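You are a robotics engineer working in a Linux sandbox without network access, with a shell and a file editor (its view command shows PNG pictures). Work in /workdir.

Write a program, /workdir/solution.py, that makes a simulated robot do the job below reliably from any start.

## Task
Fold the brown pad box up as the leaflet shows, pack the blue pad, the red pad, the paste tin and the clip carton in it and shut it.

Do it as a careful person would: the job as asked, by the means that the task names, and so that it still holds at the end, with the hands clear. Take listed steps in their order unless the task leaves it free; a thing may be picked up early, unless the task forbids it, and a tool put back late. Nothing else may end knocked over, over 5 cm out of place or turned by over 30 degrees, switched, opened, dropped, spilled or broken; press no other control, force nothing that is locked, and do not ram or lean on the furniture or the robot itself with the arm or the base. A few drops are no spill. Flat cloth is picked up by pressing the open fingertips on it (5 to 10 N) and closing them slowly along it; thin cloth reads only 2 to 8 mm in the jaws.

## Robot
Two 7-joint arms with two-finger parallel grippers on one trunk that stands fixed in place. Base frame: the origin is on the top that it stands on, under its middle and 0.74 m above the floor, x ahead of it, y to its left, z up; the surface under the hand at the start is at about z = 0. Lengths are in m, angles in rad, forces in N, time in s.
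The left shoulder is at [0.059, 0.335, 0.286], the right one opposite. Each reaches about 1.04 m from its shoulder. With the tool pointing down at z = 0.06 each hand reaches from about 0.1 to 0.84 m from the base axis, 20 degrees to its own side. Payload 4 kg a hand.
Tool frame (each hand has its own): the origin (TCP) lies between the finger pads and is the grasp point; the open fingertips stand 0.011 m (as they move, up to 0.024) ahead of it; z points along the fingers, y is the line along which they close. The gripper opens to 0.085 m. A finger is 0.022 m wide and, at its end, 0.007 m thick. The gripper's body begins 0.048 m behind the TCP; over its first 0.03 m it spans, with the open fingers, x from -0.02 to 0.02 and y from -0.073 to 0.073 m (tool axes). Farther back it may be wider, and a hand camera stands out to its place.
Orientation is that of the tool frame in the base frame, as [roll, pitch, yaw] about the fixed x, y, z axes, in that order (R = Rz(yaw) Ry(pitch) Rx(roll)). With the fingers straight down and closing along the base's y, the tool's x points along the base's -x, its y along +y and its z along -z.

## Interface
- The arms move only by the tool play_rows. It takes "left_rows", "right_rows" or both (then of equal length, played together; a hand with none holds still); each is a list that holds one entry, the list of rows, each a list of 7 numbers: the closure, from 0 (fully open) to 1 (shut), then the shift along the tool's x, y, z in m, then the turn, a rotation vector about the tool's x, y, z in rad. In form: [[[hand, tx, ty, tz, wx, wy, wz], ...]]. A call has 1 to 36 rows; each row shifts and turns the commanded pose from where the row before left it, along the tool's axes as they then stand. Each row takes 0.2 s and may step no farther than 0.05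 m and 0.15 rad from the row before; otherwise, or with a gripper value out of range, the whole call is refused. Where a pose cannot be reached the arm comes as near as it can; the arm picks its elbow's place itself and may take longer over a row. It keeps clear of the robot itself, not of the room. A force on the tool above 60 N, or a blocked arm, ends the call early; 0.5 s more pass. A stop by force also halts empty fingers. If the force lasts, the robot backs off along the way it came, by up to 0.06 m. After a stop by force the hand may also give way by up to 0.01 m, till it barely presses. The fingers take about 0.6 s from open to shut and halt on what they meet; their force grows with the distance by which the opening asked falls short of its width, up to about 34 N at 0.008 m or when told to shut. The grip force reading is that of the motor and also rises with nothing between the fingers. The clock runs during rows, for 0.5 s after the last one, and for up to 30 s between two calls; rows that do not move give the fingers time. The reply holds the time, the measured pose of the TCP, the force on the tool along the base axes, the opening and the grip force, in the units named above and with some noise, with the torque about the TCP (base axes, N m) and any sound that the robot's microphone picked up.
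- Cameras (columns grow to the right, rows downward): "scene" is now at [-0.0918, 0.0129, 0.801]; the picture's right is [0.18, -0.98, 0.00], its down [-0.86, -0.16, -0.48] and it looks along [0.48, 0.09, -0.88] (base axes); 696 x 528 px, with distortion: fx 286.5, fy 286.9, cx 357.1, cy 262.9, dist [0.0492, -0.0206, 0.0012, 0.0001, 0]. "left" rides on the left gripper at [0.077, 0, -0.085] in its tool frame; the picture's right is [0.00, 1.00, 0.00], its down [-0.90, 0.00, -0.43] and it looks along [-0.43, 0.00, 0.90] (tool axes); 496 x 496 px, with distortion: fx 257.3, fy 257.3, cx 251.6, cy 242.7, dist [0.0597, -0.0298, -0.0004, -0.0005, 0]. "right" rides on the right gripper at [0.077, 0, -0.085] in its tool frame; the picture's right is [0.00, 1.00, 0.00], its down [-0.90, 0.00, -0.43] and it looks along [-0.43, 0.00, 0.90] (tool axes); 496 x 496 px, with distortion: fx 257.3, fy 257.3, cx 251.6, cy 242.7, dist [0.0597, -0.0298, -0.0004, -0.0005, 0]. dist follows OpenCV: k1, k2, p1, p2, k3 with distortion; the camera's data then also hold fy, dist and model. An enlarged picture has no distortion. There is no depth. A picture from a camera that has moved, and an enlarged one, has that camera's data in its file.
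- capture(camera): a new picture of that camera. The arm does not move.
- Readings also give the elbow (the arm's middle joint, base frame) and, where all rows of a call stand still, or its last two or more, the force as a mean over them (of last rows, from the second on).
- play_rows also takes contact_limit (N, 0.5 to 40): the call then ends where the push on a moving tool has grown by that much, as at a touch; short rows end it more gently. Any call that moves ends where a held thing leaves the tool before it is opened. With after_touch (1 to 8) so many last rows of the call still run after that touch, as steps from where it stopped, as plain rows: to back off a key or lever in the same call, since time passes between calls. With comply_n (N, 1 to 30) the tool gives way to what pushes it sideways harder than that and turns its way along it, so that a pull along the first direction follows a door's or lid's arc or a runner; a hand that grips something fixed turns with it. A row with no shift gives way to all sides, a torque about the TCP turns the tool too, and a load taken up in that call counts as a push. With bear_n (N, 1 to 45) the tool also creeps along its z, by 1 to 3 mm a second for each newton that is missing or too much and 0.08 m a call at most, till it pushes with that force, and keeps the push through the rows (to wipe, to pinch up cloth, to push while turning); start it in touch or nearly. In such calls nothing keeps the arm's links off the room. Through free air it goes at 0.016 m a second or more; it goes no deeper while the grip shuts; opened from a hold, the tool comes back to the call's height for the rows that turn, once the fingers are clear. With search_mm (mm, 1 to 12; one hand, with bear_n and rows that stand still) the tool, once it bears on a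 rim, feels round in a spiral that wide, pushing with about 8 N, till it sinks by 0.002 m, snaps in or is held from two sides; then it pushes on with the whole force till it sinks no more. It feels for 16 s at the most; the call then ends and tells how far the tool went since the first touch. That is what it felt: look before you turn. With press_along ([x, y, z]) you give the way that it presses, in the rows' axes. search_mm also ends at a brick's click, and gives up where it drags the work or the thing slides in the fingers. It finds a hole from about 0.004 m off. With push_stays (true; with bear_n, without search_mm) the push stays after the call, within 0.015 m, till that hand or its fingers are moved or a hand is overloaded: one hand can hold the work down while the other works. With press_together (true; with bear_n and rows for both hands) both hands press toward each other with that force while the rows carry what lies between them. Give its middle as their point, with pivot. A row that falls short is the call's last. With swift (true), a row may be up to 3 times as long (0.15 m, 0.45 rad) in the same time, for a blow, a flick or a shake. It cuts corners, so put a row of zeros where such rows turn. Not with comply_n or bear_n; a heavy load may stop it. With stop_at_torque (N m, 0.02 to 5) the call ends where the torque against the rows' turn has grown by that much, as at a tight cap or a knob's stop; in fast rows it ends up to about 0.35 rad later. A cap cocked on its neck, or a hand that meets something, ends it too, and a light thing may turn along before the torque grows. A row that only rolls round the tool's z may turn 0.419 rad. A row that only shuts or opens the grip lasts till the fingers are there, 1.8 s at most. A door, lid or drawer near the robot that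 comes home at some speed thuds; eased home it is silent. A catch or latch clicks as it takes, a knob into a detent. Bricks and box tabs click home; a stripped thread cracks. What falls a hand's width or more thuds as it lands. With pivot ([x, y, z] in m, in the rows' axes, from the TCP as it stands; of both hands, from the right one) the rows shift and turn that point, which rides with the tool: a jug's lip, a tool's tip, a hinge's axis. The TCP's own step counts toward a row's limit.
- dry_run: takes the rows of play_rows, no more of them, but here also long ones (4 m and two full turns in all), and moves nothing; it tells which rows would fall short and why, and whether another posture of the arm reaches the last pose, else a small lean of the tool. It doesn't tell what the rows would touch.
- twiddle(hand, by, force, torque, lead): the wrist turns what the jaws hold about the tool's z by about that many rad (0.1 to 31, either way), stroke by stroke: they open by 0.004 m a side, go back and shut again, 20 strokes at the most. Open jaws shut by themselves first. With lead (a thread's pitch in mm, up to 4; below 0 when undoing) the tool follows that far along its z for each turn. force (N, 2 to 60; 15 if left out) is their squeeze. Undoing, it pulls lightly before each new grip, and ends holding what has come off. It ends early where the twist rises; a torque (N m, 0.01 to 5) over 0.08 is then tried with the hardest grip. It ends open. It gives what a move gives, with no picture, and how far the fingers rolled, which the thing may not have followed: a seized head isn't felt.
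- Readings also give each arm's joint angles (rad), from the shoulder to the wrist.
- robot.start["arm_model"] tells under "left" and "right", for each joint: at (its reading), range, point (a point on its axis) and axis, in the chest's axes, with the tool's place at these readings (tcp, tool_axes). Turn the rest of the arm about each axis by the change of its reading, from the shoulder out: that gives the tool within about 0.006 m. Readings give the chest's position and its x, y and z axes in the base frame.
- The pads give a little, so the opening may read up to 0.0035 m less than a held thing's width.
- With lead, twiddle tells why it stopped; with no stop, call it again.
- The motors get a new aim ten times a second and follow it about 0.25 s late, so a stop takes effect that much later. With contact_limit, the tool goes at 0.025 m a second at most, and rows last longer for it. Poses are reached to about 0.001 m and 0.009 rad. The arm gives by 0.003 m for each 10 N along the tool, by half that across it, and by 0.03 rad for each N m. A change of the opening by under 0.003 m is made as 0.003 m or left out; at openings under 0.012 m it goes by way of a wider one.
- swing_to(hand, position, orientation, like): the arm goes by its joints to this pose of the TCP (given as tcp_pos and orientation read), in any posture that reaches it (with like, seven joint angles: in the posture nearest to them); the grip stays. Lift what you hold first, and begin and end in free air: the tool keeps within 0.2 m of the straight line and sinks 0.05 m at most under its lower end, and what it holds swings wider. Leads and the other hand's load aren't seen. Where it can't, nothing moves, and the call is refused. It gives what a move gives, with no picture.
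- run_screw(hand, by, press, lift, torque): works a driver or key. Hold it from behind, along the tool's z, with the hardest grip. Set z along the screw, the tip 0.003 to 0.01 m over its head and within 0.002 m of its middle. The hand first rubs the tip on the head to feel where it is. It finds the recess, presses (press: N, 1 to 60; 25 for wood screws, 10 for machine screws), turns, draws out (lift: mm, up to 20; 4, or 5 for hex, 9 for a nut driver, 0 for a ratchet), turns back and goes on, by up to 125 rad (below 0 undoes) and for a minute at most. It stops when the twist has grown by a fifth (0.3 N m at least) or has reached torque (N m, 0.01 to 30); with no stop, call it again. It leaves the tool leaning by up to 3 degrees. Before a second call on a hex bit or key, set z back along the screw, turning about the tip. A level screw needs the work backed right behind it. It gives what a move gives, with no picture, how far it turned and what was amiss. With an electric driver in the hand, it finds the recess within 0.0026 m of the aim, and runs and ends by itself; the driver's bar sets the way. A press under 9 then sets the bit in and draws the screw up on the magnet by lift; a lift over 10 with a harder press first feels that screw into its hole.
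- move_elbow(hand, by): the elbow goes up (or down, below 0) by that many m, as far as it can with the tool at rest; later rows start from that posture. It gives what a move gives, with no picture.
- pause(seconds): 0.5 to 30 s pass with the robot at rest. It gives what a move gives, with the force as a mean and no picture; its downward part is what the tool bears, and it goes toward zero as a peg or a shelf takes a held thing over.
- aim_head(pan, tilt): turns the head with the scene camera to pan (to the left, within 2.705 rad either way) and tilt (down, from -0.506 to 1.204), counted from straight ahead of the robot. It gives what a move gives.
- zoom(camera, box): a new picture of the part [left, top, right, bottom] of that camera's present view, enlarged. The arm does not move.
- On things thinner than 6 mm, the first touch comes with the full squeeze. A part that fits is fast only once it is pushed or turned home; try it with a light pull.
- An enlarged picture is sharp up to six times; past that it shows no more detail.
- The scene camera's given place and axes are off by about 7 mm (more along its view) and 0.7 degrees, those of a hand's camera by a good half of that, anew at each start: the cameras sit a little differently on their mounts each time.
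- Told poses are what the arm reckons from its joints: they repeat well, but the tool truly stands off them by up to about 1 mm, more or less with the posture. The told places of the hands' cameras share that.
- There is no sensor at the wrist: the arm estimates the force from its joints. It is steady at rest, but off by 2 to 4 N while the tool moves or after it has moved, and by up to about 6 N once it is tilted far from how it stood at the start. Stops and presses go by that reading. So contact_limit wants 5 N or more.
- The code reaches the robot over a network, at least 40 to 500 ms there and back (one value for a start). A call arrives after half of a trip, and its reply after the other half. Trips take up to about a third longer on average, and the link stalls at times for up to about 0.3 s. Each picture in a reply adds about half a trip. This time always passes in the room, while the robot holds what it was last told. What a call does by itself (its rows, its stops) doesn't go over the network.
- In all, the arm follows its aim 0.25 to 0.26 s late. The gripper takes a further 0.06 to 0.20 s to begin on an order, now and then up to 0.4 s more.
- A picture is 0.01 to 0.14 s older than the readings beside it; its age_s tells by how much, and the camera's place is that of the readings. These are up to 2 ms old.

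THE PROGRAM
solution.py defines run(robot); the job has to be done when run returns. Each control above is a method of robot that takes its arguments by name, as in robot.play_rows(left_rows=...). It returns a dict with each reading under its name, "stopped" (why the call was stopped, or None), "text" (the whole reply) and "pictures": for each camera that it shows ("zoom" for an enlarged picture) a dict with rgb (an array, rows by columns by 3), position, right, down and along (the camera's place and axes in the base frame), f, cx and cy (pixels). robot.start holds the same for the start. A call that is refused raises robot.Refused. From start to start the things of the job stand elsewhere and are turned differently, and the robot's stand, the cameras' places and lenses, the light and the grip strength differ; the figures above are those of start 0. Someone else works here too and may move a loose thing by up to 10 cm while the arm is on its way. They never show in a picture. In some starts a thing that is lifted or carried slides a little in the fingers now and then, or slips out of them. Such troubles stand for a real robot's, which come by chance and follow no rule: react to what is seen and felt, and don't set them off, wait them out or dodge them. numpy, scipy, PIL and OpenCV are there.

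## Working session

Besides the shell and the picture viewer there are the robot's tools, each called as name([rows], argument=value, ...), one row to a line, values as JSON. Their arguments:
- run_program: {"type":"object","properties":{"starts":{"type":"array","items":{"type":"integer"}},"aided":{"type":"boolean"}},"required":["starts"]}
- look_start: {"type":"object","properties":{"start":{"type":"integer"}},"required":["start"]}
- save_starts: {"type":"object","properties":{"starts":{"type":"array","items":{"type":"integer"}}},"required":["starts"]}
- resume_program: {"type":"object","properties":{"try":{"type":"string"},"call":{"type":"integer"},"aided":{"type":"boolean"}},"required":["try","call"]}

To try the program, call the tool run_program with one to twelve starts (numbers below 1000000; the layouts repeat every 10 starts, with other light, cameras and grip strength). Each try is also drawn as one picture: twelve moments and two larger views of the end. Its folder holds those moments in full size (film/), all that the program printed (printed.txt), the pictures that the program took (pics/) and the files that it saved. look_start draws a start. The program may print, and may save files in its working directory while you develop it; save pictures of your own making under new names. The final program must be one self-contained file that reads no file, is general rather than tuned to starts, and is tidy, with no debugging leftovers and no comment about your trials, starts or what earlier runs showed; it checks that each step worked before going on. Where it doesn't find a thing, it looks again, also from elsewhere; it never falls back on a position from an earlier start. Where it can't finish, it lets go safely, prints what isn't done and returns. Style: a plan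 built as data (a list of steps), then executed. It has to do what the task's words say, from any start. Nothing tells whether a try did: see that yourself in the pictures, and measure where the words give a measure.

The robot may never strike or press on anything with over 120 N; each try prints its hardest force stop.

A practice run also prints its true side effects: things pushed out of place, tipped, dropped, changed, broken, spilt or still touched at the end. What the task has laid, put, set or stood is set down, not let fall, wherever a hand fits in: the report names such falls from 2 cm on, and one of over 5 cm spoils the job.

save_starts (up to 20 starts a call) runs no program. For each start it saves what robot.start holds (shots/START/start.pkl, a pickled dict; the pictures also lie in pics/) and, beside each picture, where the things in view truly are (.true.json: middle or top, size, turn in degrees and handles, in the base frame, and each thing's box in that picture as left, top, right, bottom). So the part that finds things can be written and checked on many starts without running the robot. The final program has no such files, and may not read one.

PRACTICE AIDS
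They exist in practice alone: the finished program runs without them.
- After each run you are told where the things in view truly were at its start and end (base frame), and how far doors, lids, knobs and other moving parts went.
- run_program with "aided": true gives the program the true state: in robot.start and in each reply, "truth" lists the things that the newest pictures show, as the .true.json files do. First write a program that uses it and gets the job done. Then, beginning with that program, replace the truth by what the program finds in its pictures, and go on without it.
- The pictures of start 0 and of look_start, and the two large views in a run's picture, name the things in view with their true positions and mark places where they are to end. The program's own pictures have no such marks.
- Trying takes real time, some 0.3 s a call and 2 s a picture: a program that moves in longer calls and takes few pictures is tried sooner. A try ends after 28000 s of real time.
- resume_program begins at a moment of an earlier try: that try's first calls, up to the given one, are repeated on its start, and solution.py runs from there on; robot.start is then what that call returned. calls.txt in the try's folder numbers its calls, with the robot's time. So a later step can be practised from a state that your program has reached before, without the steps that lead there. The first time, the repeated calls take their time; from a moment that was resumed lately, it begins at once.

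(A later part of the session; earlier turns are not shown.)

```bash
cd /workdir; sed -n '/^class Raise(/,/^class Reopen/p' src/d_strokes.py; sed -n '/^class Hand/,/^class Hold/p' src/d_strokes.py; head -3 runs/096_start225/calls.txt | cut -c1-200; cat dev/mo.py
```

```text
class Raise(Stroke):
    """Pinch a standing flap and draw the wall that carries it up by it."""

    over, opening, aside = 100, 0.045, 0.0

    def __init__(self):
        self.stages = [self.folds(a) for a in (0, self.over / 2, self.over)]

    def keys(self, axes, place):
        return [self.closing(axes, place, 1)] + [self.pinching(axes, place, a) for a in (self.over / 2, self.over)]

    def closing(self, axes, place, share):
        """The jaws astride the flap, which at first may lean aside."""
        pose = self.pinching(axes, place, 0, share * self.opening)
        return pose._replace(at=pose.at + AHEAD * share * self.aside)

    def pinching(self, axes, place, angle, opening=0.0):
        start, now = (ORIGIN.folded(self.folds(a)) for a in (0, angle))
        axes = now.frame(self.carrier)[0] @ start.frame(self.carrier)[0].T @ axes
        return Pose(now.at(*self.spot(place), self.carrier) - axes[:, 2] * SHUT_REACH, axes, opening)

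    def work(self, hand, helper):
        hand.move(hand.keys[1], step=0.025)
        hand.move(*[self.closing(hand.axes, hand.place, share) for share in (0.75, 0.5, 0.3, 0.1, 0, 0, 0)])
        hand.move(*[self.pinching(hand.axes, hand.place, a) for a in np.linspace(0, self.over, 13)])
        hand.move(*[self.pinching(hand.axes, hand.place, a) for a in np.linspace(0.9, 0.6, 4) * self.over])
        self.let_go(hand)

    def let_go(self, hand):
        hand.grip(0.04)
        hand.withdraw(0.04)


class RaiseFront(Raise):
    moving, spots, carrier, opening, aside = FRONT_PARTS, MIDDLE_SPOTS, "inner", 0.056, 0.015
    result = {"front": 45, "rim": 50}

    def choices(self):
        return [(penalty, axes, place) for place in (0, 0.03, -0.03, 0.06, -0.06)
                for penalty, axes in square_leans(AHEAD, SIDEWAYS[:5], (0,), (1, 3))]

    def twist(self, place, spots):
        return ((spots[:, 1] - place) / 0.12) ** 2 + (0.064 - spots[:, 0]) * 8

    def folds(self, angle):
        return {"front": angle, "rim": 90 - 0.85 * angle}

    def spot(self, place):
        return 0.131, place, CARD / 2

    def done(self, folds):
        return folds["front"] > 30 and folds["rim"] + folds["inner"] > 30


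class RaiseBack(Raise):
    moving, carrier, fair, over = LID_PARTS, "lid", 2.0, 76
    result = {"back": 25, "lid": 0}

    def choices(self):
        return [((lean + 28) ** 2 / 900 + (8 - tilt) / 20, turn(AHEAD, rad(tilt * side)) @ axes, side)
                for side in (1, -1) for tilt in (8, 0) for lean in (-55, -45, -35, -25, -15, -5)
                for _, axes in square_leans(LEFT, (lean,), (0,), (1, 3))]

    def twist(self, place, spots):
        return ((spots[:, 1] - 0.05 * place) / 0.12) ** 2 + (spots[:, 0] + 0.064) * 8

    def folds(self, angle):
        return {"back": angle, "lid": -0.2 * angle}

    def spot(self, place):
        return -0.175, place * 0.1123, 0.019


class Pinch(Stroke):
    """One finger holds the front wall up while the other brings the inner wall down and its tabs home."""

    moving, spots = FRONT_PARTS, REAR_SPOTS
    hold = 38
    result = locks = {**dict.fromkeys(("front", "left side", "right side", "left front ear", "right front ear"), 89.5),
                      "rim": 81, "inner": 98}
    stages = [{}, {"front": 90}, {"front": 90, "rim": 100}, result]
    # (v, z) of the outer fingertip, outward lean, opening
    path = [(0.118, 0.022, 36, 0.085), (0.085, 0.03, 36, 0.085), (0.064, 0.037, 36, 0.085), (0.064, 0.037, 36, 0.043),
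            (0.064, 0.034, 22, 0.038), (0.064, 0.028, 7, 0.033), (0.064, 0.018, 0, 0.029), (0.0645, 0.0045, 0, 0.029)]

    def choices(self):
        return [(penalty + abs(place), axes, place) for place in (0, 0.03, -0.03)
                for penalty, axes in square_leans(AHEAD, SIDEWAYS[:5], (0,), (1, 3))]

    def twist(self, place, spots):
        return ((spots[:, 1] - place) / (0.06 - spots[:, 0])) ** 2

    @staticmethod
    def astride(axes, place, v, z, lean, opening):
        axes = turn(LEFT, rad(lean)) @ axes
        front = axes[:, 1] * np.sign(axes[0, 1])
        tip = np.array([v, place, z + FINGER_HALF_WIDTH * abs(axes[2, 0])])
        return Pose(tip - front * opening / 2 - axes[:, 2] * reach(opening), axes, opening)

    def keys(self, axes, place):
        return [self.astride(axes, place, *self.path[k]) for k in (0, 2, 5, 7)]

    def work(self, hand, helper):
        def astride(*spot):
            return self.astride(hand.axes, hand.place, *spot)

        hand.move(hand.keys[1])
        for a, b in zip(self.path, self.path[1:]):
            hand.move(*[astride(*spot) for spot in np.linspace(a, b, 7)[1:]])
        hand.move(*[astride(0.0655, 0.005, 0, opening) for opening in (0.026, 0.023, 0.02)])
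        # The tabs rub hard on the base, so the arm helps the jaws by pulling away from the hand that holds.
        home = astride(0.0655, 0.005, 0, 0.01)._replace(opening=0)
        away = unit([0.06 - helper.place[0], hand.place - helper.place[1], 0])
        for pull in (0, 0.008, 0.016, 0.023, 0.029, 0.035):
            hand.move(*[home._replace(at=home.at + away * pull)] * 3, step=0.005)
            if hand.opening() < 0.012 or hand.force() @ away < -36:
                break
        hand.move(home, step=0.005)
        if hand.opening() > 0.013:
            raise Stuck("the inner wall did not come home")
        hand.grip(0.035)
        # Without the click of its tabs the inner wall springs back, and would hang on a finger.
        if "click" not in hand.rig.reading["text"]:
            self.let_go(hand)

    def let_go(self, hand):
        hand.grip(FULL_OPENING)

    def done(self, folds):
        return folds["front"] > 80 and folds["rim"] + folds["inner"] > 160


class Reopen(Stroke):
class Hand:
    """One hand at work on the box in a chosen way, with poses and forces in the box's own frame."""

    def __init__(self, job, way):
        self.job, self.rig, self.name = job, job.rig, way.hand
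        self.axes, self.place, self.keys = way.option.axes, way.option.place, way.option.keys

    def world(self, poses):
        rotation, shift = self.job.box.frame()
        return [Pose(rotation @ pose.at + shift, rotation @ pose.axes, pose.opening) for pose in poses]

    def move(self, *poses, **options):
        ended = self.rig.move(self.name, *self.world(poses), **options)
        show(self.rig, self.name, sys._getframe(1).f_code.co_name[:4] + str(sys._getframe(1).f_lineno))  #D
        if not ended:
            raise Stuck(f"the {self.name} hand was stopped")

    def shift(self, by, **options):
        self.rig.shift(self.name, self.job.box.way(*by), **options)

    def withdraw(self, by):
        self.rig.shift(self.name, -by * self.rig.aim[self.name].axes[:, 2])

    def grip(self, opening):
        self.rig.grip(self.name, opening)

    def bear(self, push, idle=None):
        self.rig.bear(self.name, push, idle)

    def force(self):
        return self.rig.force(self.name) @ self.job.box.frame()[0]

    def lag(self):
        return self.rig.lag(self.name) @ self.job.box.frame()[0]

    def opening(self):
        return self.rig.measured(self.name).opening


class Stroke:
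    """Something that one hand does to the box while the other holds it."""

    moving = ()                      # the panels that it moves
    starts = ({},)                   # guesses at the folds that it finds
    held = {}                        # the folds once the other hand holds the box
    stages = ()                      # the folds at each key pose
    result = {}                      # the folds that it leaves
    locks = {}                       # those of them that can no longer give
    remedies = ()                    # strokes that prepare another try, if the first of them is called for
    spots = BASE_SPOTS               # where the other hand may hold the box down
    meetings = ((slice(None), -1),)  # key poses of the two hands that occur together
    hover = HOVER
    hold = 35                        # the push of the hand that holds, N
    fair = 1.3                       # what it costs where there is plenty of room
    slack = 15                       # by how many degrees a fold may fall short

    def perform(self, hand, helper):
        place = hand.job.box.place
        self.settle(helper)
        hand.job.glance([self.held], cameras=("scene", hand.name))
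        if apart(hand.job.box.place, place) > 0.015:
            raise Stuck("the box has moved")
        self.work(hand, helper)

    def work(self, hand, helper):
        raise NotImplementedError

    def let_go(self, hand):
        """Free the hand that works, after a stroke that went wrong."""

    def outcomes(self):
        """Guesses at the folds that it may leave."""
        return [{}, self.result]

    def done(self, folds):
        return all(folds[name] > angle - self.slack for name, angle in self.result.items())

    def rehearsal(self, *hands):
        """The key poses of each hand, side by side as they occur."""
        beats = [(k, theirs) for mine, theirs in self.meetings for k in np.atleast_1d(np.arange(len(hands[0].keys))[mine])]
        return {hand.name: hand.world([hand.keys[k] for k in keys]) for hand, keys in zip(hands, zip(*beats))}

    def settle(self, helper):
        """The other hand takes hold."""
        spot = helper.keys[1]
        helper.move(*[spot._replace(at=spot.at + UP * height) for height in (0.012, 0.002)])
        helper.bear(self.hold)

    def choices(self):
        """(penalty, orientation, place) for each way of doing it."""
        raise NotImplementedError

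    def keys(self, axes, place):
        """The poses that stand for the whole stroke."""
        raise NotImplementedError

    def twist(self, place, spots):
        """A penalty for each spot, by how readily the box would turn when held there."""
        return norm(spots, axis=1) * 3

    def helper(self, box):
        return Hold(self.spots, self.swept(box))

    def swept(self, box):
        return np.vstack([box.folded(stage).standing() for stage in ({}, *self.stages)])

    def obstacles(self, box):
        return [(box.standing(), 0)] + [(box.folded(stage).standing(self.moving), FINGERTIPS) for stage in self.stages]

    def menus(self, box):
        """The options of each hand that takes part, in the box's own frame."""
        box = box.moved(ORIGIN.place).folded(self.held)
        helper, own = self.helper(box), self.menu(box)
        return [own] if helper is None else [own, own if helper is self else helper.menu(box)]

    def menu(self, box):
        options = []
        for penalty, axes, place in self.choices():
            keys = self.keys(axes, place)
            options.append(Option(penalty, [hovering(keys[0], self.hover)] + keys, axes, place))
        return make_menu(options, self.obstacles(box))


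class Hold(Stroke):
1 2.7 s aim_head
2 2.7 s capture
3 4.5 s aim_head
import sys, glob
from PIL import Image, ImageDraw
run=sys.argv[1]; cols=int(sys.argv[2]); S=int(sys.argv[3]); ks=sys.argv[4:]
fs=[glob.glob(f'/workdir/runs/{run}/pics/{int(k):03d}_*.png')[0] for k in ks]
o=Image.new('RGB',(S*cols,S*((len(fs)+cols-1)//cols)))
for n,f in enumerate(fs):
    i=Image.open(f).convert('RGB'); i.thumbnail((S,S)); ImageDraw.Draw(i).text((3,3),f.split('/')[-1],fill=(255,255,0)); o.paste(i,(S*(n%cols),S*(n//cols)))
o.save('/tmp/m.png')
```

View /workdir/runs/096_start225/film.png

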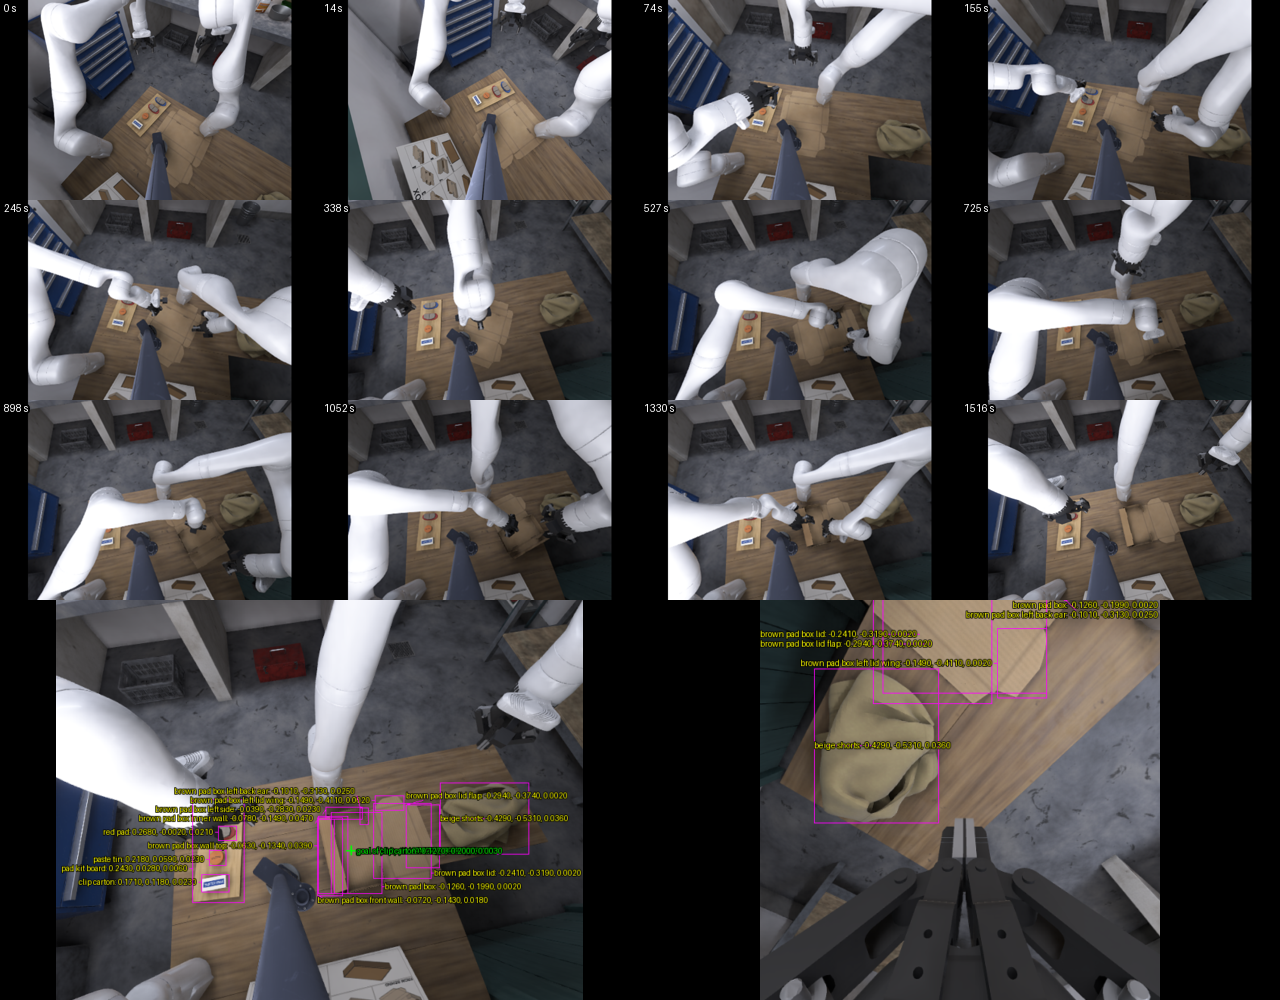

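```bash
cd /workdir; awk '$2>1000' runs/096_start225/calls.txt | awk '{printf "%s:%d:%s ", $1,$2,substr($4,1,4)}' | cut -c1-6000; echo; ls runs/096_start225/pics/*.png | xargs -n1 basename | sort -n | tail -75 | tr '\n' ' '
```

```text
630:1001:swin 631:1003:swin 632:1006:swin 633:1008:swin 634:1011:swin 635:1014:swin 636:1016:swin 637:1019:swin 638:1021:swin 639:1025:swin 640:1028:swin 641:1031:swin 642:1034:swin 643:1039:swin 644:1043:swin 645:1045:swin 646:1048:swin 647:1052:swin 648:1055:swin 649:1058:swin 650:1061:swin 651:1064:swin 652:1068:swin 653:1077:swin 654:1080:swin 655:1083:swin 656:1085:swin 657:1088:swin 658:1091:swin 659:1092:swin 660:1094:swin 661:1098:swin 662:1102:swin 663:1105:swin 664:1108:swin 665:1110:swin 666:1113:swin 667:1116:swin 668:1118:swin 669:1122:swin 670:1126:swin 671:1129:swin 672:1132:swin 673:1135:swin 674:1137:swin 675:1140:swin 676:1143:swin 677:1145:swin 678:1147:swin 679:1149:swin 680:1151:swin 681:1156:swin 682:1160:swin 683:1163:swin 684:1165:swin 685:1199:swin 686:1202:swin 687:1205:swin 688:1206:play 689:1206:dry_ 690:1206:capt 691:1206:capt 692:1207:zoom 693:1208:play 694:1209:play 695:1214:play 696:1215:play 697:1216:play 698:1216:capt 699:1216:capt 700:1216:zoom 701:1219:swin 702:1221:swin 703:1224:swin 704:1227:swin 705:1230:swin 706:1233:swin 707:1237:swin 708:1238:play 709:1238:dry_ 710:1238:capt 711:1239:capt 712:1239:zoom 713:1240:play 714:1242:play 715:1242:play 716:1243:zoom 717:1243:capt 718:1244:play 719:1246:play 720:1248:play 721:1250:play 722:1251:play 723:1253:play 724:1255:play 725:1257:play 726:1258:play 727:1259:play 728:1261:play 729:1262:play 730:1264:play 731:1265:play 732:1267:play 733:1269:play 734:1271:play 735:1274:play 736:1276:play 737:1276:capt 738:1276:capt 739:1276:zoom 740:1287:swin 741:1289:swin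 742:1293:swin 743:1296:swin 744:1301:swin 745:1304:swin 746:1307:swin 747:1309:swin 748:1311:swin 749:1314:swin 750:1316:swin 751:1319:swin 752:1321:swin 753:1322:play 754:1322:dry_ 755:1322:capt 756:1322:capt 757:1322:zoom 758:1324:play 759:1325:play 760:1326:play 761:1326:zoom 762:1326:capt 763:1328:play 764:1330:play 765:1332:play 766:1333:play 767:1336:play 768:1339:play 769:1340:play 770:1342:play 771:1344:play 772:1345:play 773:1346:play 774:1347:play 775:1348:play 776:1349:play 777:1350:play 778:1351:play 779:1352:play 780:1353:play 781:1353:capt 782:1354:capt 783:1354:zoom 784:1361:swin 785:1363:swin 786:1366:swin 787:1368:swin 788:1370:swin 789:1370:play 790:1370:dry_ 791:1370:capt 792:1371:capt 793:1371:zoom 794:1373:play 795:1374:play 796:1375:play 797:1375:zoom 798:1375:capt 799:1377:play 800:1379:play 801:1380:play 802:1382:play 803:1384:play 804:1387:play 805:1388:play 806:1390:play 807:1392:play 808:1393:play 809:1394:play 810:1395:play 811:1396:play 812:1397:play 813:1399:play 814:1399:capt 815:1399:capt 816:1399:zoom 817:1408:swin 818:1412:swin 819:1416:swin 820:1417:swin 821:1420:swin 822:1421:swin 823:1422:play 824:1422:dry_ 825:1422:capt 826:1422:capt 827:1422:zoom 828:1424:play 829:1425:play 830:1426:play 831:1426:zoom 832:1426:capt 833:1428:play 834:1430:play 835:1431:play 836:1433:play 837:1435:play 838:1438:play 839:1440:play 840:1441:play 841:1442:play 842:1443:play 843:1444:play 844:1446:play 845:1446:play 846:1448:play 847:1449:play 848:1450:play 849:1451:play 850:1452:capt 851:1452:capt 852:1452:zoom 853:1458:swin 854:1460:swin 855:1462:swin 856:1465:swin 857:1465:play 858:1465:dry_ 859:1466:capt 860:1466:capt 861:1466:zoom 862:1468:play 863:1469:play 864:1470:play 865:1470:zoom 866:1470:capt 867:1472:play 868:1474:play 869:1475:play 870:1477:play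 871:1479:play 872:1481:play 873:1483:play 874:1485:play 875:1486:play 876:1488:play 877:1489:play 878:1491:play 879:1491:play 880:1492:play 881:1493:play 882:1494:play 883:1495:play 884:1496:capt 885:1496:capt 886:1496:zoom 887:1503:swin 888:1505:swin 889:1509:swin 890:1512:swin 891:1515:swin 

635_zoom.png 636_right.png 642_left.png 643_right.png 644_zoom.png 650_left.png 651_right.png 652_zoom.png 656_zoom.png 657_left.png 663_left.png 664_right.png 665_zoom.png 671_left.png 672_right.png 673_zoom.png 681_zoom.png 682_right.png 694_left.png 695_right.png 696_zoom.png 701_left.png 702_right.png 703_zoom.png 709_zoom.png 710_right.png 719_left.png 720_right.png 721_zoom.png 814_left.png 815_right.png 816_zoom.png 822_left.png 823_right.png 824_zoom.png 834_left.png 835_right.png 836_zoom.png 840_zoom.png 841_left.png 862_left.png 863_right.png 864_zoom.png 880_left.png 881_right.png 882_zoom.png 886_zoom.png 887_left.png 907_left.png 908_right.png 909_zoom.png 917_left.png 918_right.png 919_zoom.png 923_zoom.png 924_left.png 940_left.png 941_right.png 942_zoom.png 952_left.png 953_right.png 954_zoom.png 958_zoom.png 959_left.png 977_left.png 978_right.png 979_zoom.png 986_left.png 987_right.png 988_zoom.png 992_zoom.png 993_left.png 1012_left.png 1013_right.png 1014_zoom.png 
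```

```bash
cd /workdir; python3 dev/mo.py 096_start225 4 380 694 695 696 719 720 721 840 841 862 864 887 924
```

```text
(no output)
```

View /tmp/m.png

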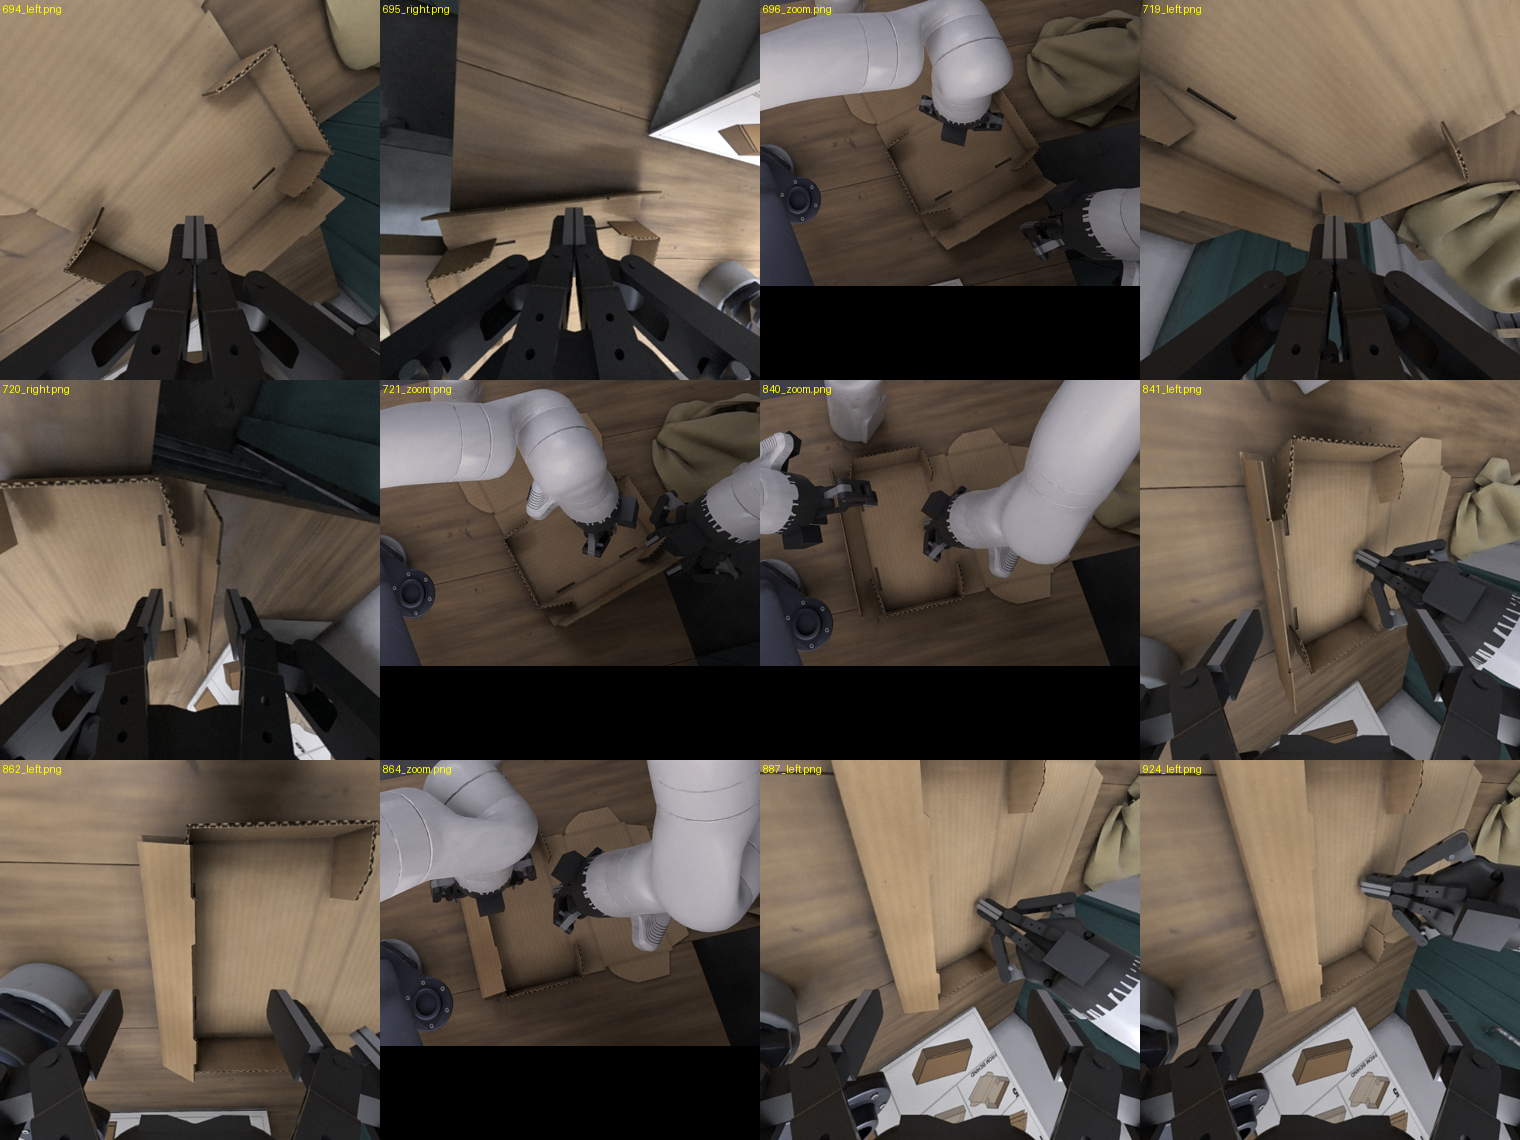

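```bash
cd /workdir; cat src/mk.sh; for m in m2 m4 m5 m7 m8 mr; do echo "--- $m"; cat src/$m.py; done; sed -n 1,75p src/x_dev.py
```

```text
cd /workdir/src; cat a_geom.py b_arm.py c_rig.py c_sight.py d_strokes.py ../dev/model.py x_dev.py e_job.py $1.py > ../solution.py; python3 -m py_compile ../solution.py; date
--- m2
def run_(robot):
    job = resumed(robot); rig = job.rig
    MUTE.update(('left back ear', 'right back ear'))
    move = Hand.move
    def spy(self, *a, **k):
        move(self, *a, **k); print('        holder', (rig.force(OTHER[self.name]) @ job.box.frame()[0]).round(), rig.reading[self.name + '_grip_force'])
    Hand.move = spy
    st = Pinch()
    for k in range(2):
        hand, helper = job.approach(st, [])
        st.perform(hand, helper); rig.rise(hand.name, helper.name); job.look(); show(rig, 'right', 'REST')
        if st.done(job.box.folds): break
--- m4
def run(robot):
    KNOWN.update(TRAY); MUTE.update(TRAY); MUTE.update(['left wing', 'right wing']); KNOWN.update({'back': 88, 'lid': 79, 'tuck': 104, 'left wing': 97, 'right wing': 97})
    robot = Spy(robot); robot.capture(camera='scene'); robot.capture(camera='left'); robot.capture(camera='right')
    job = Job(robot); rig, box = job.rig, job.box
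    A, B = sorted(HANDS, key=lambda h: box.local(rig.aim[h].at)[0])
    show(rig, B, 'start')
    rig.shift(B, box.way(0.001, 0)); show(rig, B, 'relax')
    axes = rig.aim[A].axes
    rig.move(A, Close.backing(box, axes, 0, 0.028, 0.006), Close.backing(box, axes, 0, 0.075, 0.006), stylus(box.at(-0.01, 0, 0.075), axes, UP), stylus(box.at(-0.01, 0, 0.056), axes, UP)); show(rig, A, 'over')
    rig.shift(B, box.way(0.03, 0, 0.005)); show(rig, B, 'away')
    for z in (0.051, 0.046, 0.043):
        rig.move(A, stylus(box.at(-0.01, 0, z), axes, UP), step=0.004); show(rig, A, 'z%.3f' % z)
    rig.shift(A, UP * 0.01, step=0.003); show(rig, A, 'up')
    rig.shift(A, UP * 0.1); show(rig, A, 'up')
    for k in range(3):
        rig.call('pause', seconds=10); show(rig, B, 'wait')
    for h in HANDS: job.rig.park(h, job.box.standing())
    robot.zoom(camera='scene', box=[310,170,460,320])
--- m5
def run(robot):
    robot = Spy(robot); rig = Rig(robot)
    pic = robot.capture(camera='scene')['pictures']['scene']; rig.bench = true_bench(); box = true_box()
    def go(hand, poses):
        m = make_menu([Option(0, [p], None, None) for p in poses])
        for w in ways(rig.arms, hand, m, rig.bench, rig.joints(hand))[:3]:
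            if rig.take_places([w], np.zeros((0, 3))): return True
        print('no way', hand)
    for h, y in (('right', -0.55), ('left', 0.55)): go(h, [Pose(np.array([0.42, y, 0.28]), tool_axes(-UP, level(a)), 0.0) for a in np.arange(8) * np.pi / 4]); rig.grip(h, 0)
    uv = proj(pic, box.points()); lo, hi = uv.min(0) - 25, uv.max(0) + 25
    snap(rig, 'zoom', [int(lo[0]), int(lo[1]), int(hi[0]), int(hi[1])], ('scene',))
    for a in (0, np.pi):
        look = box.at(0, 0) * 0.5 + np.array([0.25, -0.1, 0]) * 0.5
        go('left', [Pose(look + level(a + k) * 0.07 + UP * 0.2, tool_axes(-UP, level(a + k)), 0.0) for k in (np.pi / 2,)]); snap(rig, 'calib', None, ('left',))
    go('left', [Pose(np.array([0.08, 0.33 + dy, 0.6]) + [0.25, 0, 0], tool_axes(unit([-0.6, -0.75, 0.25]), UP * s), 0.0) for s in (1,) for dy in (0, 0.05, -0.05)]); snap(rig, 'mast', None, ('left',))
    go('right', [Pose(np.array([-0.12, -0.55 + dy, 0.45]), tool_axes(unit([0, 1, 0.45]), UP * s), 0.0) for s in (1,) for dy in (0, 0.05, -0.05, 0.15)]); snap(rig, 'mast', None, ('right',))
--- m7
def run_(robot):
    robot = Spy(robot); rig = Rig(robot)
    for c in ('scene', 'left', 'right'): rig.call('capture', camera=c)
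    rig.call('zoom', camera='scene', box=[300, 130, 500, 330])
    b = true_box(); print(fs(b), b.place * [1, 1, 57.3])
    for h in HANDS:
        p = rig.measured(h); R = b.frame()[0]
        print(h, 'tip', b.local(p.at + p.axes[:, 2] * reach(p.opening)) * 1e3, 'z', p.axes[:, 2] @ R, 'x', p.axes[:, 0] @ R, 'F', rig.force(h) @ R)
--- m8
def run_(robot):
    h = int(robot.start['left_tcp_pos'][0] * 1e4) % 6
    job = Job(Spy(robot)); JOB.append(job); SABOTAGE[:] = [[0], [0], [3], [], [], []][h]
    print('SAB', SABOTAGE)
    job.prepare()
    go_on(job, 0)
--- mr
def run_(robot):
    job = resumed(robot, 'eJztnWlsFGUcxne33ZaCVqlQKSgUI9qY0AiYoOGYXjKUhdoDBJRrj2lny3a77s6mlkMbpeVwAhJGYxq1WLUJFRQxQqPBqXIEE49EIELSD1aI4RAUz0QOnZ0pdre7LXvM7Nvj+X1o0v2/7//3zLHvtN3daV3iK+3HdDLrhSze6HKYrYzApzu9Va7a7JXWajeTXeV1cHaz222uFfjbVroZa7XTw7m9Vk7YIfBGeaTAJzttypAdgklXL+TrLcJGoVTIMulNCfUCa+SNNq7WxfimGMofFTZvUqoJvH6mUFRUNO9fCfmLSccJls35Y47k2jv3UaepC+NOlLWOOCzOb3hx/7Ss9BxBKvPG8mqHzSP4IidazB5GoHVdSCV3tZMT6JwnVykPJLjtVYKphDfanU7GLZgsvinW1QJr4JM8VrPD7JZCsamBsdi04FD5w1rPWnfv3T49R2iQRvEJDrtN2lg+kfP62o1nJ+YPu1xqLt41P6drRIqDKecyPXYb45cnVX5QTpnJSPLuyu1yxRdOLigdM8qeti18a1FAxxq7s6KrfL3oEJ3dtLSrPNxtr2CDjHcoj4ZSpiqlHs6K3L37W1rLApv6Sc/m/nzZwCxW6l4+sdzurvIdDDaju3PIbQ+dr/c90ntydqyphB1nsnj5pKpqr5PrOhl8nQQ2kU32nYRsys1TMEn6ZuTm/Ie3Vlw86G0uFJ/d08GYVtjFr6am2gx7Noj/GD794KH0peKNVfefOl5cIOY36tcWrvNSyskmh+ij632p7wqz/y6kHp89Y82ZB+zU9c4vfpk1wyN+UnHvqDdal1L528+7Zop2sfj5fdcuucpEpavHyjiZPrq2sc2F28wbqIL6w5WZ9VUi0zkpL1nvpdJKR/3x0strxKyMGSemTLCLZ7LrX/txXrHc1csbrWaPsjNYOri3Qel957mStvHFq1so3ft0p/PYNnk72aK+x3vNjVTdxZK2p4oFZfyi3se3/Zm1bOrHTZTur6xld09+7mY2D2fmGPlAJXGsdDopB22YxeFlMl1mm7BcyKKpk0zLwrSV39Li0Vd3/lD59ViaWmVZ8N2VXdcYut2Q9/rGF+ZebpDWGzdj655z+krbktZRDlpsu7E13Tn6xs05VxmaurSuSb+l+Zg0J8Ul7Rsmk7M7lVkdnZVzOj48SovtHQfvybuw08+UY8iwNK6ds1iaNcLqsLsyrWY3V90171R7avOkd+bS4pdLnln/0dnPaIqpPZ7w0/pffQl3pPzewX3eID0tklzSs4qxyceC800U30zaWCmkjqTF3bNquJotT/hv2oTcA4ses05uENgaeWzTtf3vlTnNNNWa/k3yb+cW+21Se5rr5JQ5F5ZLY9fIgRqza/fOO9BCU3tWHHHeVfC9f9/hD1Zv8k4frQTyre4e30Yo26EsmbR4aJqPR2jx/MSrCwsmj2FQRtmvzPBGC+O0siFWqzpTXYN89bRM8b+orwt1Uc/T5egAAAAAAAAAAAAAAABg6KKXICqPPIC+G9L+GAOQ9kcXYBD6I+mjV88fVR9N/OE30g9Of9idCPv1WvnDbDV4/WH10hPw+9e09IduFljT1B+ym3+t53i1/fqexRBGTf0RAz/8BAPEqI85QMz+2ALErifujykAaT/xA0D8CRBjgpjtsQVQQx99AHXsUfvV0kfnV80+IPWEdz5pPWm/avqB6VdPPyD9KuoHol9N/QD0q6q/pT9ojLr6sPwBo4j4u0eqrI/A7xurtj0yvybAP6T9t9AH/4WfnF+TPRK+X4tDcit7L6+wxc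0e5St8KkJY32/8hPQ6wvrgnz9I+Mnpyb69RfaTtAMAAABDE/nWIb3cRuBt3CIAAAAAAAAAAAAAAADQT1D1jQna2bVJEJEefsIBBqE/kgBa6In7Ca8/5P1hByDs10ofboDB6w8rgIb6Xv3+NS39oQME1jT1hwzgX9PW3iOA/L3mRhBnSL9lsPs8VuUT7tHo9f9/XCNmfWQ9VF9PI+vR1/ISvT7auwvF3R9KH1uAiFqE1quwAyIZq/YZSFgfAWTt/VEfP3tIP1l9PO2k9aT92Pz+pSftJ6wn7SesH0rrfj/0x1UfnCH++sAERPzdGYjpdaR/8waALISfgIQXINIrIOk1OMSVOJ6XxjD0xF9cGbwvLkFPzt5XAC2lfQSIlzYgAQEpAAAAQAbcIgAAAAAAAAAAAAAAAAAAAAAAAAAAAAAABhAk32cd/E9B4Ycffvjhhx9++Ae5n3gA+OGHn7ifhBoAAAAAAAAA+sR3i4CNgpdPtJodDmFBqcGb/R84mmmL'); rig = job.rig
    SABOTAGE[:] = []; sys.short = 1; job.step = s = PLAN[17][1]; job.look(); job.place = job.box.place; MUTE.update(('front','rim','inner','left side','right side','left front ear','right front ear','left wing','right wing'))
    job.fold(s, 2); job.leave(); job.look(); MUTE.clear(); show(job.rig,'left','END')
np.set_printoptions(precision=3, suppress=True, linewidth=170)
import time, sys
NAMES = {'front': 'front wall', 'rim': 'wall top', 'inner': 'inner wall', 'back': 'back wall', 'lid': 'lid', 'tuck': 'lid flap'}
for a_, b_ in (('left', 'right'), ('right', 'left')):
    NAMES.update({a_ + ' side': b_ + ' side', a_ + ' front ear': b_ + ' front ear', a_ + ' back ear': b_ + ' back ear', a_ + ' wing': b_ + ' lid wing'})
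TRUTH = {}
KNOWN = {}
MUTE = set()
class Spy:
    def __init__(s, robot):
        s._r = robot; s.Refused = robot.Refused; s.start = dict(robot.start); s.calls = 0; s.t = robot.start['t']
        if 'arm_model' not in s.start: s.start['arm_model'] = MODEL; s.start['chest position'] = [0, 0, 0.2858]
        s.note(s.start)
    def note(s, r):
        for t in r.get('truth', []) or []: TRUTH[t['name'].replace('brown pad box ', '')] = t
        if r.get('stopped'): print('   STOP', r['stopped'])
        if 't' in r: s.t = r['t']
        for l in r.get('text', '').split('\n'):
            if l and not l.startswith(('t:', 'left_', 'right_', 'chest', 'head', 'every row', 'stopped in', 'stops so far')) and 'fall short' not in l and 'joints allow' not in l and l != 'taken' and 'of its own' not in l: print('    >>', l[:150])
        return r
    def __getattr__(s, k):
        f = getattr(s._r, k)
        def g(**kw):
            s.calls += 1
            try: r = s.note(f(**kw))
            except s.Refused as e: print('   refused', k, e); raise
            if k == 'swing_to':
                d = np.abs(np.array(r[kw['hand'] + '_joint angles']) - kw['like']).max()
                if d > 0.15: print('   swing off like by %.2f' % d, np.array(r[kw['hand'] + '_joint angles']), np.array(kw['like']))
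            if k == 'pause' and 0: pass
            if k == 'dry_run' and 'fall short' in r['text']: print('   dry', r['text'][:260])
            return r
        return g
def true_box():
    t = TRUTH['brown pad box']; a = rad(t['yaw'] - 90)
    if 'left side' in TRUTH and 'right side' in TRUTH:
        l, r = np.array(TRUTH['right side']['pivot']), np.array(TRUTH['left side']['pivot'])
        b = np.arctan2(l[1] - r[1], l[0] - r[0]) - np.pi / 2
        if abs(wrap(2 * (b - a))) < rad(3): a = b
    return Box([*t['centre'][:2], a], dict(KNOWN, **{k: TRUTH[n]['now'] for k, n in NAMES.items() if n in TRUTH}))
def true_things():
    return {k: Thing(np.array([*TRUTH[k]['centre'][:2], TRUTH[k]['foot_top_z'][0]]), rad(TRUTH[k]['yaw'])) for k in ('blue pad', 'red pad', 'paste tin', 'clip carton') if k in TRUTH}
SHORT = {'front': 'F', 'rim': 'R', 'inner': 'I', 'back': 'B', 'lid': 'L', 'tuck': 'T', 'left side': 'lS', 'right side': 'rS', 'left front ear': 'lfe', 'right front ear': 'rfe', 'left back ear': 'lbe', 'right back ear': 'rbe', 'left wing': 'lW', 'right wing': 'rW'}
JOB = []
def fs(b): return ' '.join('%s%.0f' % (s, b.folds[k]) for k, s in SHORT.items() if abs(b.folds[k]) > 1 and k not in MUTE)
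def show(rig, hand, what):
    b = true_box() if TRUTH else JOB[0].box; R = b.frame()[0]
    print('  %-7s' % what, fs(b) if TRUTH or what in ('REST', 'END') else '', '| lag', np.round(rig.lag(hand) @ R * 1e3).astype(int), 'F', np.round(rig.force(hand) @ R).astype(int),
          'w%.0f' % (rig.measured(hand).opening * 1e3), '| %.3f %.3f %.0f' % (*b.place[:2], np.rad2deg(b.place[2])), '#%d %.0fs' % (rig.robot.calls, rig.robot.t))
def err(b, t):
    d = t.local(b.at(0, 0)); return np.array([d[0] * 1e3, d[1] * 1e3, np.rad2deg(wrap(b.place[2] - t.place[2]))]).round(1)
def check(job, best, views, loose=(), fits=(), scores=()):
    c = clearness(best, views); e = err(best, true_box()) if TRUTH else np.zeros(3); KNOWN.update(best.folds)
    if loose or c < 0.6 or norm(e[:2]) > 2 or abs(e[2]) > 0.8 or apart(best.place, job.box.place) > 0.012:
        print('   SEE %.2f' % c, 'err', e, 'moved %.3f' % apart(best.place, job.box.place), *['| %s %.0f' % ([round(f.folds[k]) for k in loose], s) for f, s in zip(fits, scores) if loose and s > max(scores) - 30], '#%d' % job.rig.robot.calls)
def check_thing(job, name, views, found, middle, radius):
    note(job, views, 'thing', (name, middle.at, radius, middle.heading))
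    t = true_things().get(name)
    print('   THING', name[:4], 'r%.2f' % radius, ['%.2f' % a for a, _ in found[:3]], *([((found[0][1].at - t.at) * 1e3).round(0), '%.0f' % np.rad2deg(wrap(2 * (found[0][1].heading - t.heading)) / 2)] if t and found else [found[0][1].at] if found else []), '#%d' % job.rig.robot.calls)

def true_board():
    c = np.array([TRUTH[k]['centre'] for k in ('blue pad', 'red pad', 'paste tin', 'clip carton')]); d = c[0] - c[-1]
    l = np.abs((GROUND - c.mean(0)) @ turn(UP, np.arctan2(d[1], d[0])))
    return (l[..., 1] < 0.075) & (l[..., 0] < 0.17)
import pickle
def keep(name, obj):
    pickle.dump(obj, open(name + '.pkl', 'wb'))
def snap(rig, tag, box=None, cams=('scene', 'left', 'right')):
    pics = {}
    for c in cams:
        if c == 'scene' and box is not None: r = rig.call('zoom', camera=c, box=box); pics[c] = r['pictures']['zoom']
        else: r = rig.call('capture', camera=c); pics[c] = r['pictures'][c]
    keep('snap_%03d_%s' % (rig.robot.calls, tag), dict(pics=pics, truth=dict(TRUTH), reading={k: v for k, v in rig.reading.items() if k not in ('pictures', 'truth', 'text')}, model=rig.robot.start['arm_model']))
    return pics
def proj(pic, P):
```

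```bash
cd /workdir; sed -n 76,115p src/x_dev.py; cat src/m1.py; sed -n '/^class TopCrease/,/^class TuckCrease/p' src/d_strokes.py; grep -l "did not come home" runs/0[6-9]*/printed.txt | tr '\n' ' '; echo; sed -n '/^== 8/,/^== 9/p' runs/091_start*/printed.txt | grep -v "refused\|room" | head -24
```

```text
    P = np.asarray(P, float) - pic['position']; z = P @ pic['along']
    return np.stack([pic['f'] * (P @ pic['right']) / z + pic['cx'], pic['f'] * (P @ pic['down']) / z + pic['cy']], -1)

def state_of(job):
    return dict(things={k: t and (t.at.tolist(), float(t.heading)) for k, t in job.things.items()}, packed={k: (t.at.tolist(), float(t.heading)) for k, t in job.packed.items()},
                places=[p.tolist() for p in job.places.values()], bench=job.rig.bench and (job.rig.bench.wood, job.rig.bench.things, job.rig.bench.board))
def note(job, views, tag, judged):
    import copy
    rig = job.rig
    pics = [(v.camera, dict(v.picture, rgb=cv2.imencode('.png', v.picture['rgb'])[1])) for v in views]
    keep('snap_%04d_%s' % (rig.robot.calls, tag), dict(pics=pics, truth=copy.deepcopy(TRUTH), judged=judged, place=job.box.place, folds=job.box.folds, body=rig.shape(), step=getattr(job, 'doing', None),
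         mounts=copy.deepcopy(job.eyes.mounts), casts=dict(job.eyes.casts), firm=dict(job.firm), state=state_of(job), reading={k: v for k, v in rig.reading.items() if k not in ('pictures', 'truth', 'text')}))

def resumed(robot, blob):
    import base64, zlib
    s = pickle.loads(zlib.decompress(base64.b64decode(blob))); st = s['state']
    robot = Spy(robot); job = Job(robot); JOB.append(job); robot.calls = s['call']
    job.box = Box(s['place'], s['folds']); KNOWN.update(s['folds']); job.firm = s['firm']; job.rig.bench = Bench(*st['bench'])
    job.eyes.mounts, job.eyes.casts = s['mounts'], s['casts']
    job.things = {k: Thing(np.array(a), h) for k, (a, h) in st['things'].items()}; job.packed = {k: Thing(np.array(a), h) for k, (a, h) in st['packed'].items()}
    job.places = dict(zip([x for _, x in PLAN], map(np.array, st['places']))); job.place = job.box.place
    job.eyes.scene = job.eyes.view('scene')
    return job
def go_on(job, first, last=17):
    for k, (name, step) in enumerate(PLAN):
        if first <= k <= last:
            print('==', k, name, '#%d' % job.rig.robot.calls); job.doing = k
            job.do(step)
        if k <= last: MUTE.update(p for p in getattr(step, 'result', ()) if 'wing' in p or k == 8)
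        if k == 8 <= last: MUTE.update(('left back ear', 'right back ear'))
    job.leave()
    job.look(); MUTE.clear(); show(job.rig, 'left', 'END')
def run(robot):
    try: run_(robot)
    except Exception as e:
        import traceback; traceback.print_exc(limit=-2, file=sys.stdout)
    print('-' * 1500 * (not hasattr(sys, 'short')))
SABOTAGE = []
def run_(robot):
    job = Job(Spy(robot)); JOB.append(job)
    job.prepare()
    go_on(job, 0)
class TopCrease(Crease):
    """The top of the front wall has two creases. Either may give, but under a light push it is the one next to the wall."""

    easing = (12, 22), (1, 0.55)

    def __init__(self):
        super().__init__("rim", (0, 0.03, -0.03), 140, 64, carried=("inner", "front"), edge=20)

    def lies_flat(self, box):
        return box.folds["rim"] + box.folds["inner"] < 15

    def outcomes(self):
        return super().outcomes() + [{"rim": 10, "inner": 44}]

    def done(self, folds):
        return folds["rim"] + folds["inner"] > 45


class TuckCrease(Crease):
runs/094_start213/printed.txt runs/096_start225/printed.txt 
== 8 roll it over the ears till its tabs sit in the slots #313
  costs ['0.6', '0.7', '0.7']
   right z[ 0.  0. -1.] x[0. 1. 0.] 0 c0.1 left z[ 0.18  0.18 -0.97] x[-0.7 -0.7 -0.3] (-0.045, -0.03) c0.3
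  sett1352 F45 R45 lS80 rS77 lfe80 rfe74 lbe84 rbe83 | lag [0 0 0] F [0 0 0] w0 | 0.389 -0.197 -44 #322 555s
  work1687 F45 R45 lS80 rS77 lfe80 rfe74 lbe84 rbe83 | lag [0 0 0] F [1 0 0] w85 | 0.390 -0.199 -43 #329 562s
  work1689 F57 R45 lS80 rS76 lfe81 rfe79 lbe84 rbe83 | lag [ 1 -1  0] F [2 0 0] w85 | 0.390 -0.199 -43 #330 564s
  work1689 F88 R45 lS80 rS76 lfe94 rfe96 lbe84 rbe83 | lag [ 2  0 -1] F [ 5  1 -2] w85 | 0.390 -0.200 -43 #331 566s
  work1689 F84 R52 lS80 rS78 lfe89 rfe91 lbe84 rbe83 | lag [3 0 3] F [ 3 -1  7] w50 | 0.390 -0.200 -43 #332 568s
  work1689 F79 R68 I4 lS80 rS81 lfe88 rfe89 lbe84 rbe83 | lag [4 0 5] F [ 4 -2 11] w49 | 0.390 -0.200 -43 #333 569s
  work1689 F76 R84 I7 lS80 rS86 lfe88 rfe88 lbe84 rbe83 | lag [4 0 9] F [ 5 -5 19] w49 | 0.390 -0.200 -43 #334 571s
  work1689 F75 R94 I13 lS80 rS90 lfe89 rfe89 lbe84 rbe83 | lag [ 4  0 11] F [ 4 -4 24] w49 | 0.390 -0.200 -43 #335 573s
   STOP stopped in row 6 (right hand): the held thing left the tool; the commanded pose is now the measured one
  work1689 F89 R91 I58 lS90 rS90 lfe90 rfe90 lbe84 rbe83 | lag [ 1  1 -1] F [3 3 1] w31 | 0.390 -0.199 -43 #337 578s
  work1690 F88 R93 I66 lS90 rS90 lfe90 rfe90 lbe84 rbe83 | lag [ 0  0 -1] F [-2  2  0] w24 | 0.390 -0.200 -44 #338 579s
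  work1695 F90 R72 I109 lS90 rS90 lfe90 rfe90 lbe84 rbe83 | lag [ 3 -1 -1] F [ 2 -2  0] w9 | 0.390 -0.201 -43 #339 582s
  work1698 F90 R72 I108 lS90 rS90 lfe90 rfe90 lbe84 rbe83 | lag [ 3 -1 -1] F [ 3 -1  0] w9 | 0.391 -0.201 -43 #340 582s
    >> heard: click, click
   SEE 0.73 err [ 0.3  0.2 -0. ] moved 0.003 | [91, 81, 97] 320 | [91, 94, 80] 334 | [91, 78, 97] 318 #346
  REST    F89 R81 I98 lS90 rS90 lfe90 rfe90 lbe84 rbe82 | lag [ 0 -1  0] F [0 0 0] w35 | 0.390 -0.200 -44 #346 586s
== 9 fold the left wing of the lid up #346
== 8 roll it over the ears till its tabs sit in the slots #462
  costs ['1.3', '1.3', '1.6']
   right z[ 0.    0.26 -0.97] x[-0.  -1.  -0.3] 0 c0.5 left z[ 0.18 -0.18 -0.97] x[-0.7  0.7 -0.3] (-0.045, 0.03) c0.7
  sett1352 F45 R44 lS78 rS80 lfe76 rfe77 lbe84 rbe83 | lag [ 0 -1  0] F [ 1  0 -1] w0 | -0.204 -0.278 -90 #471 928s
```

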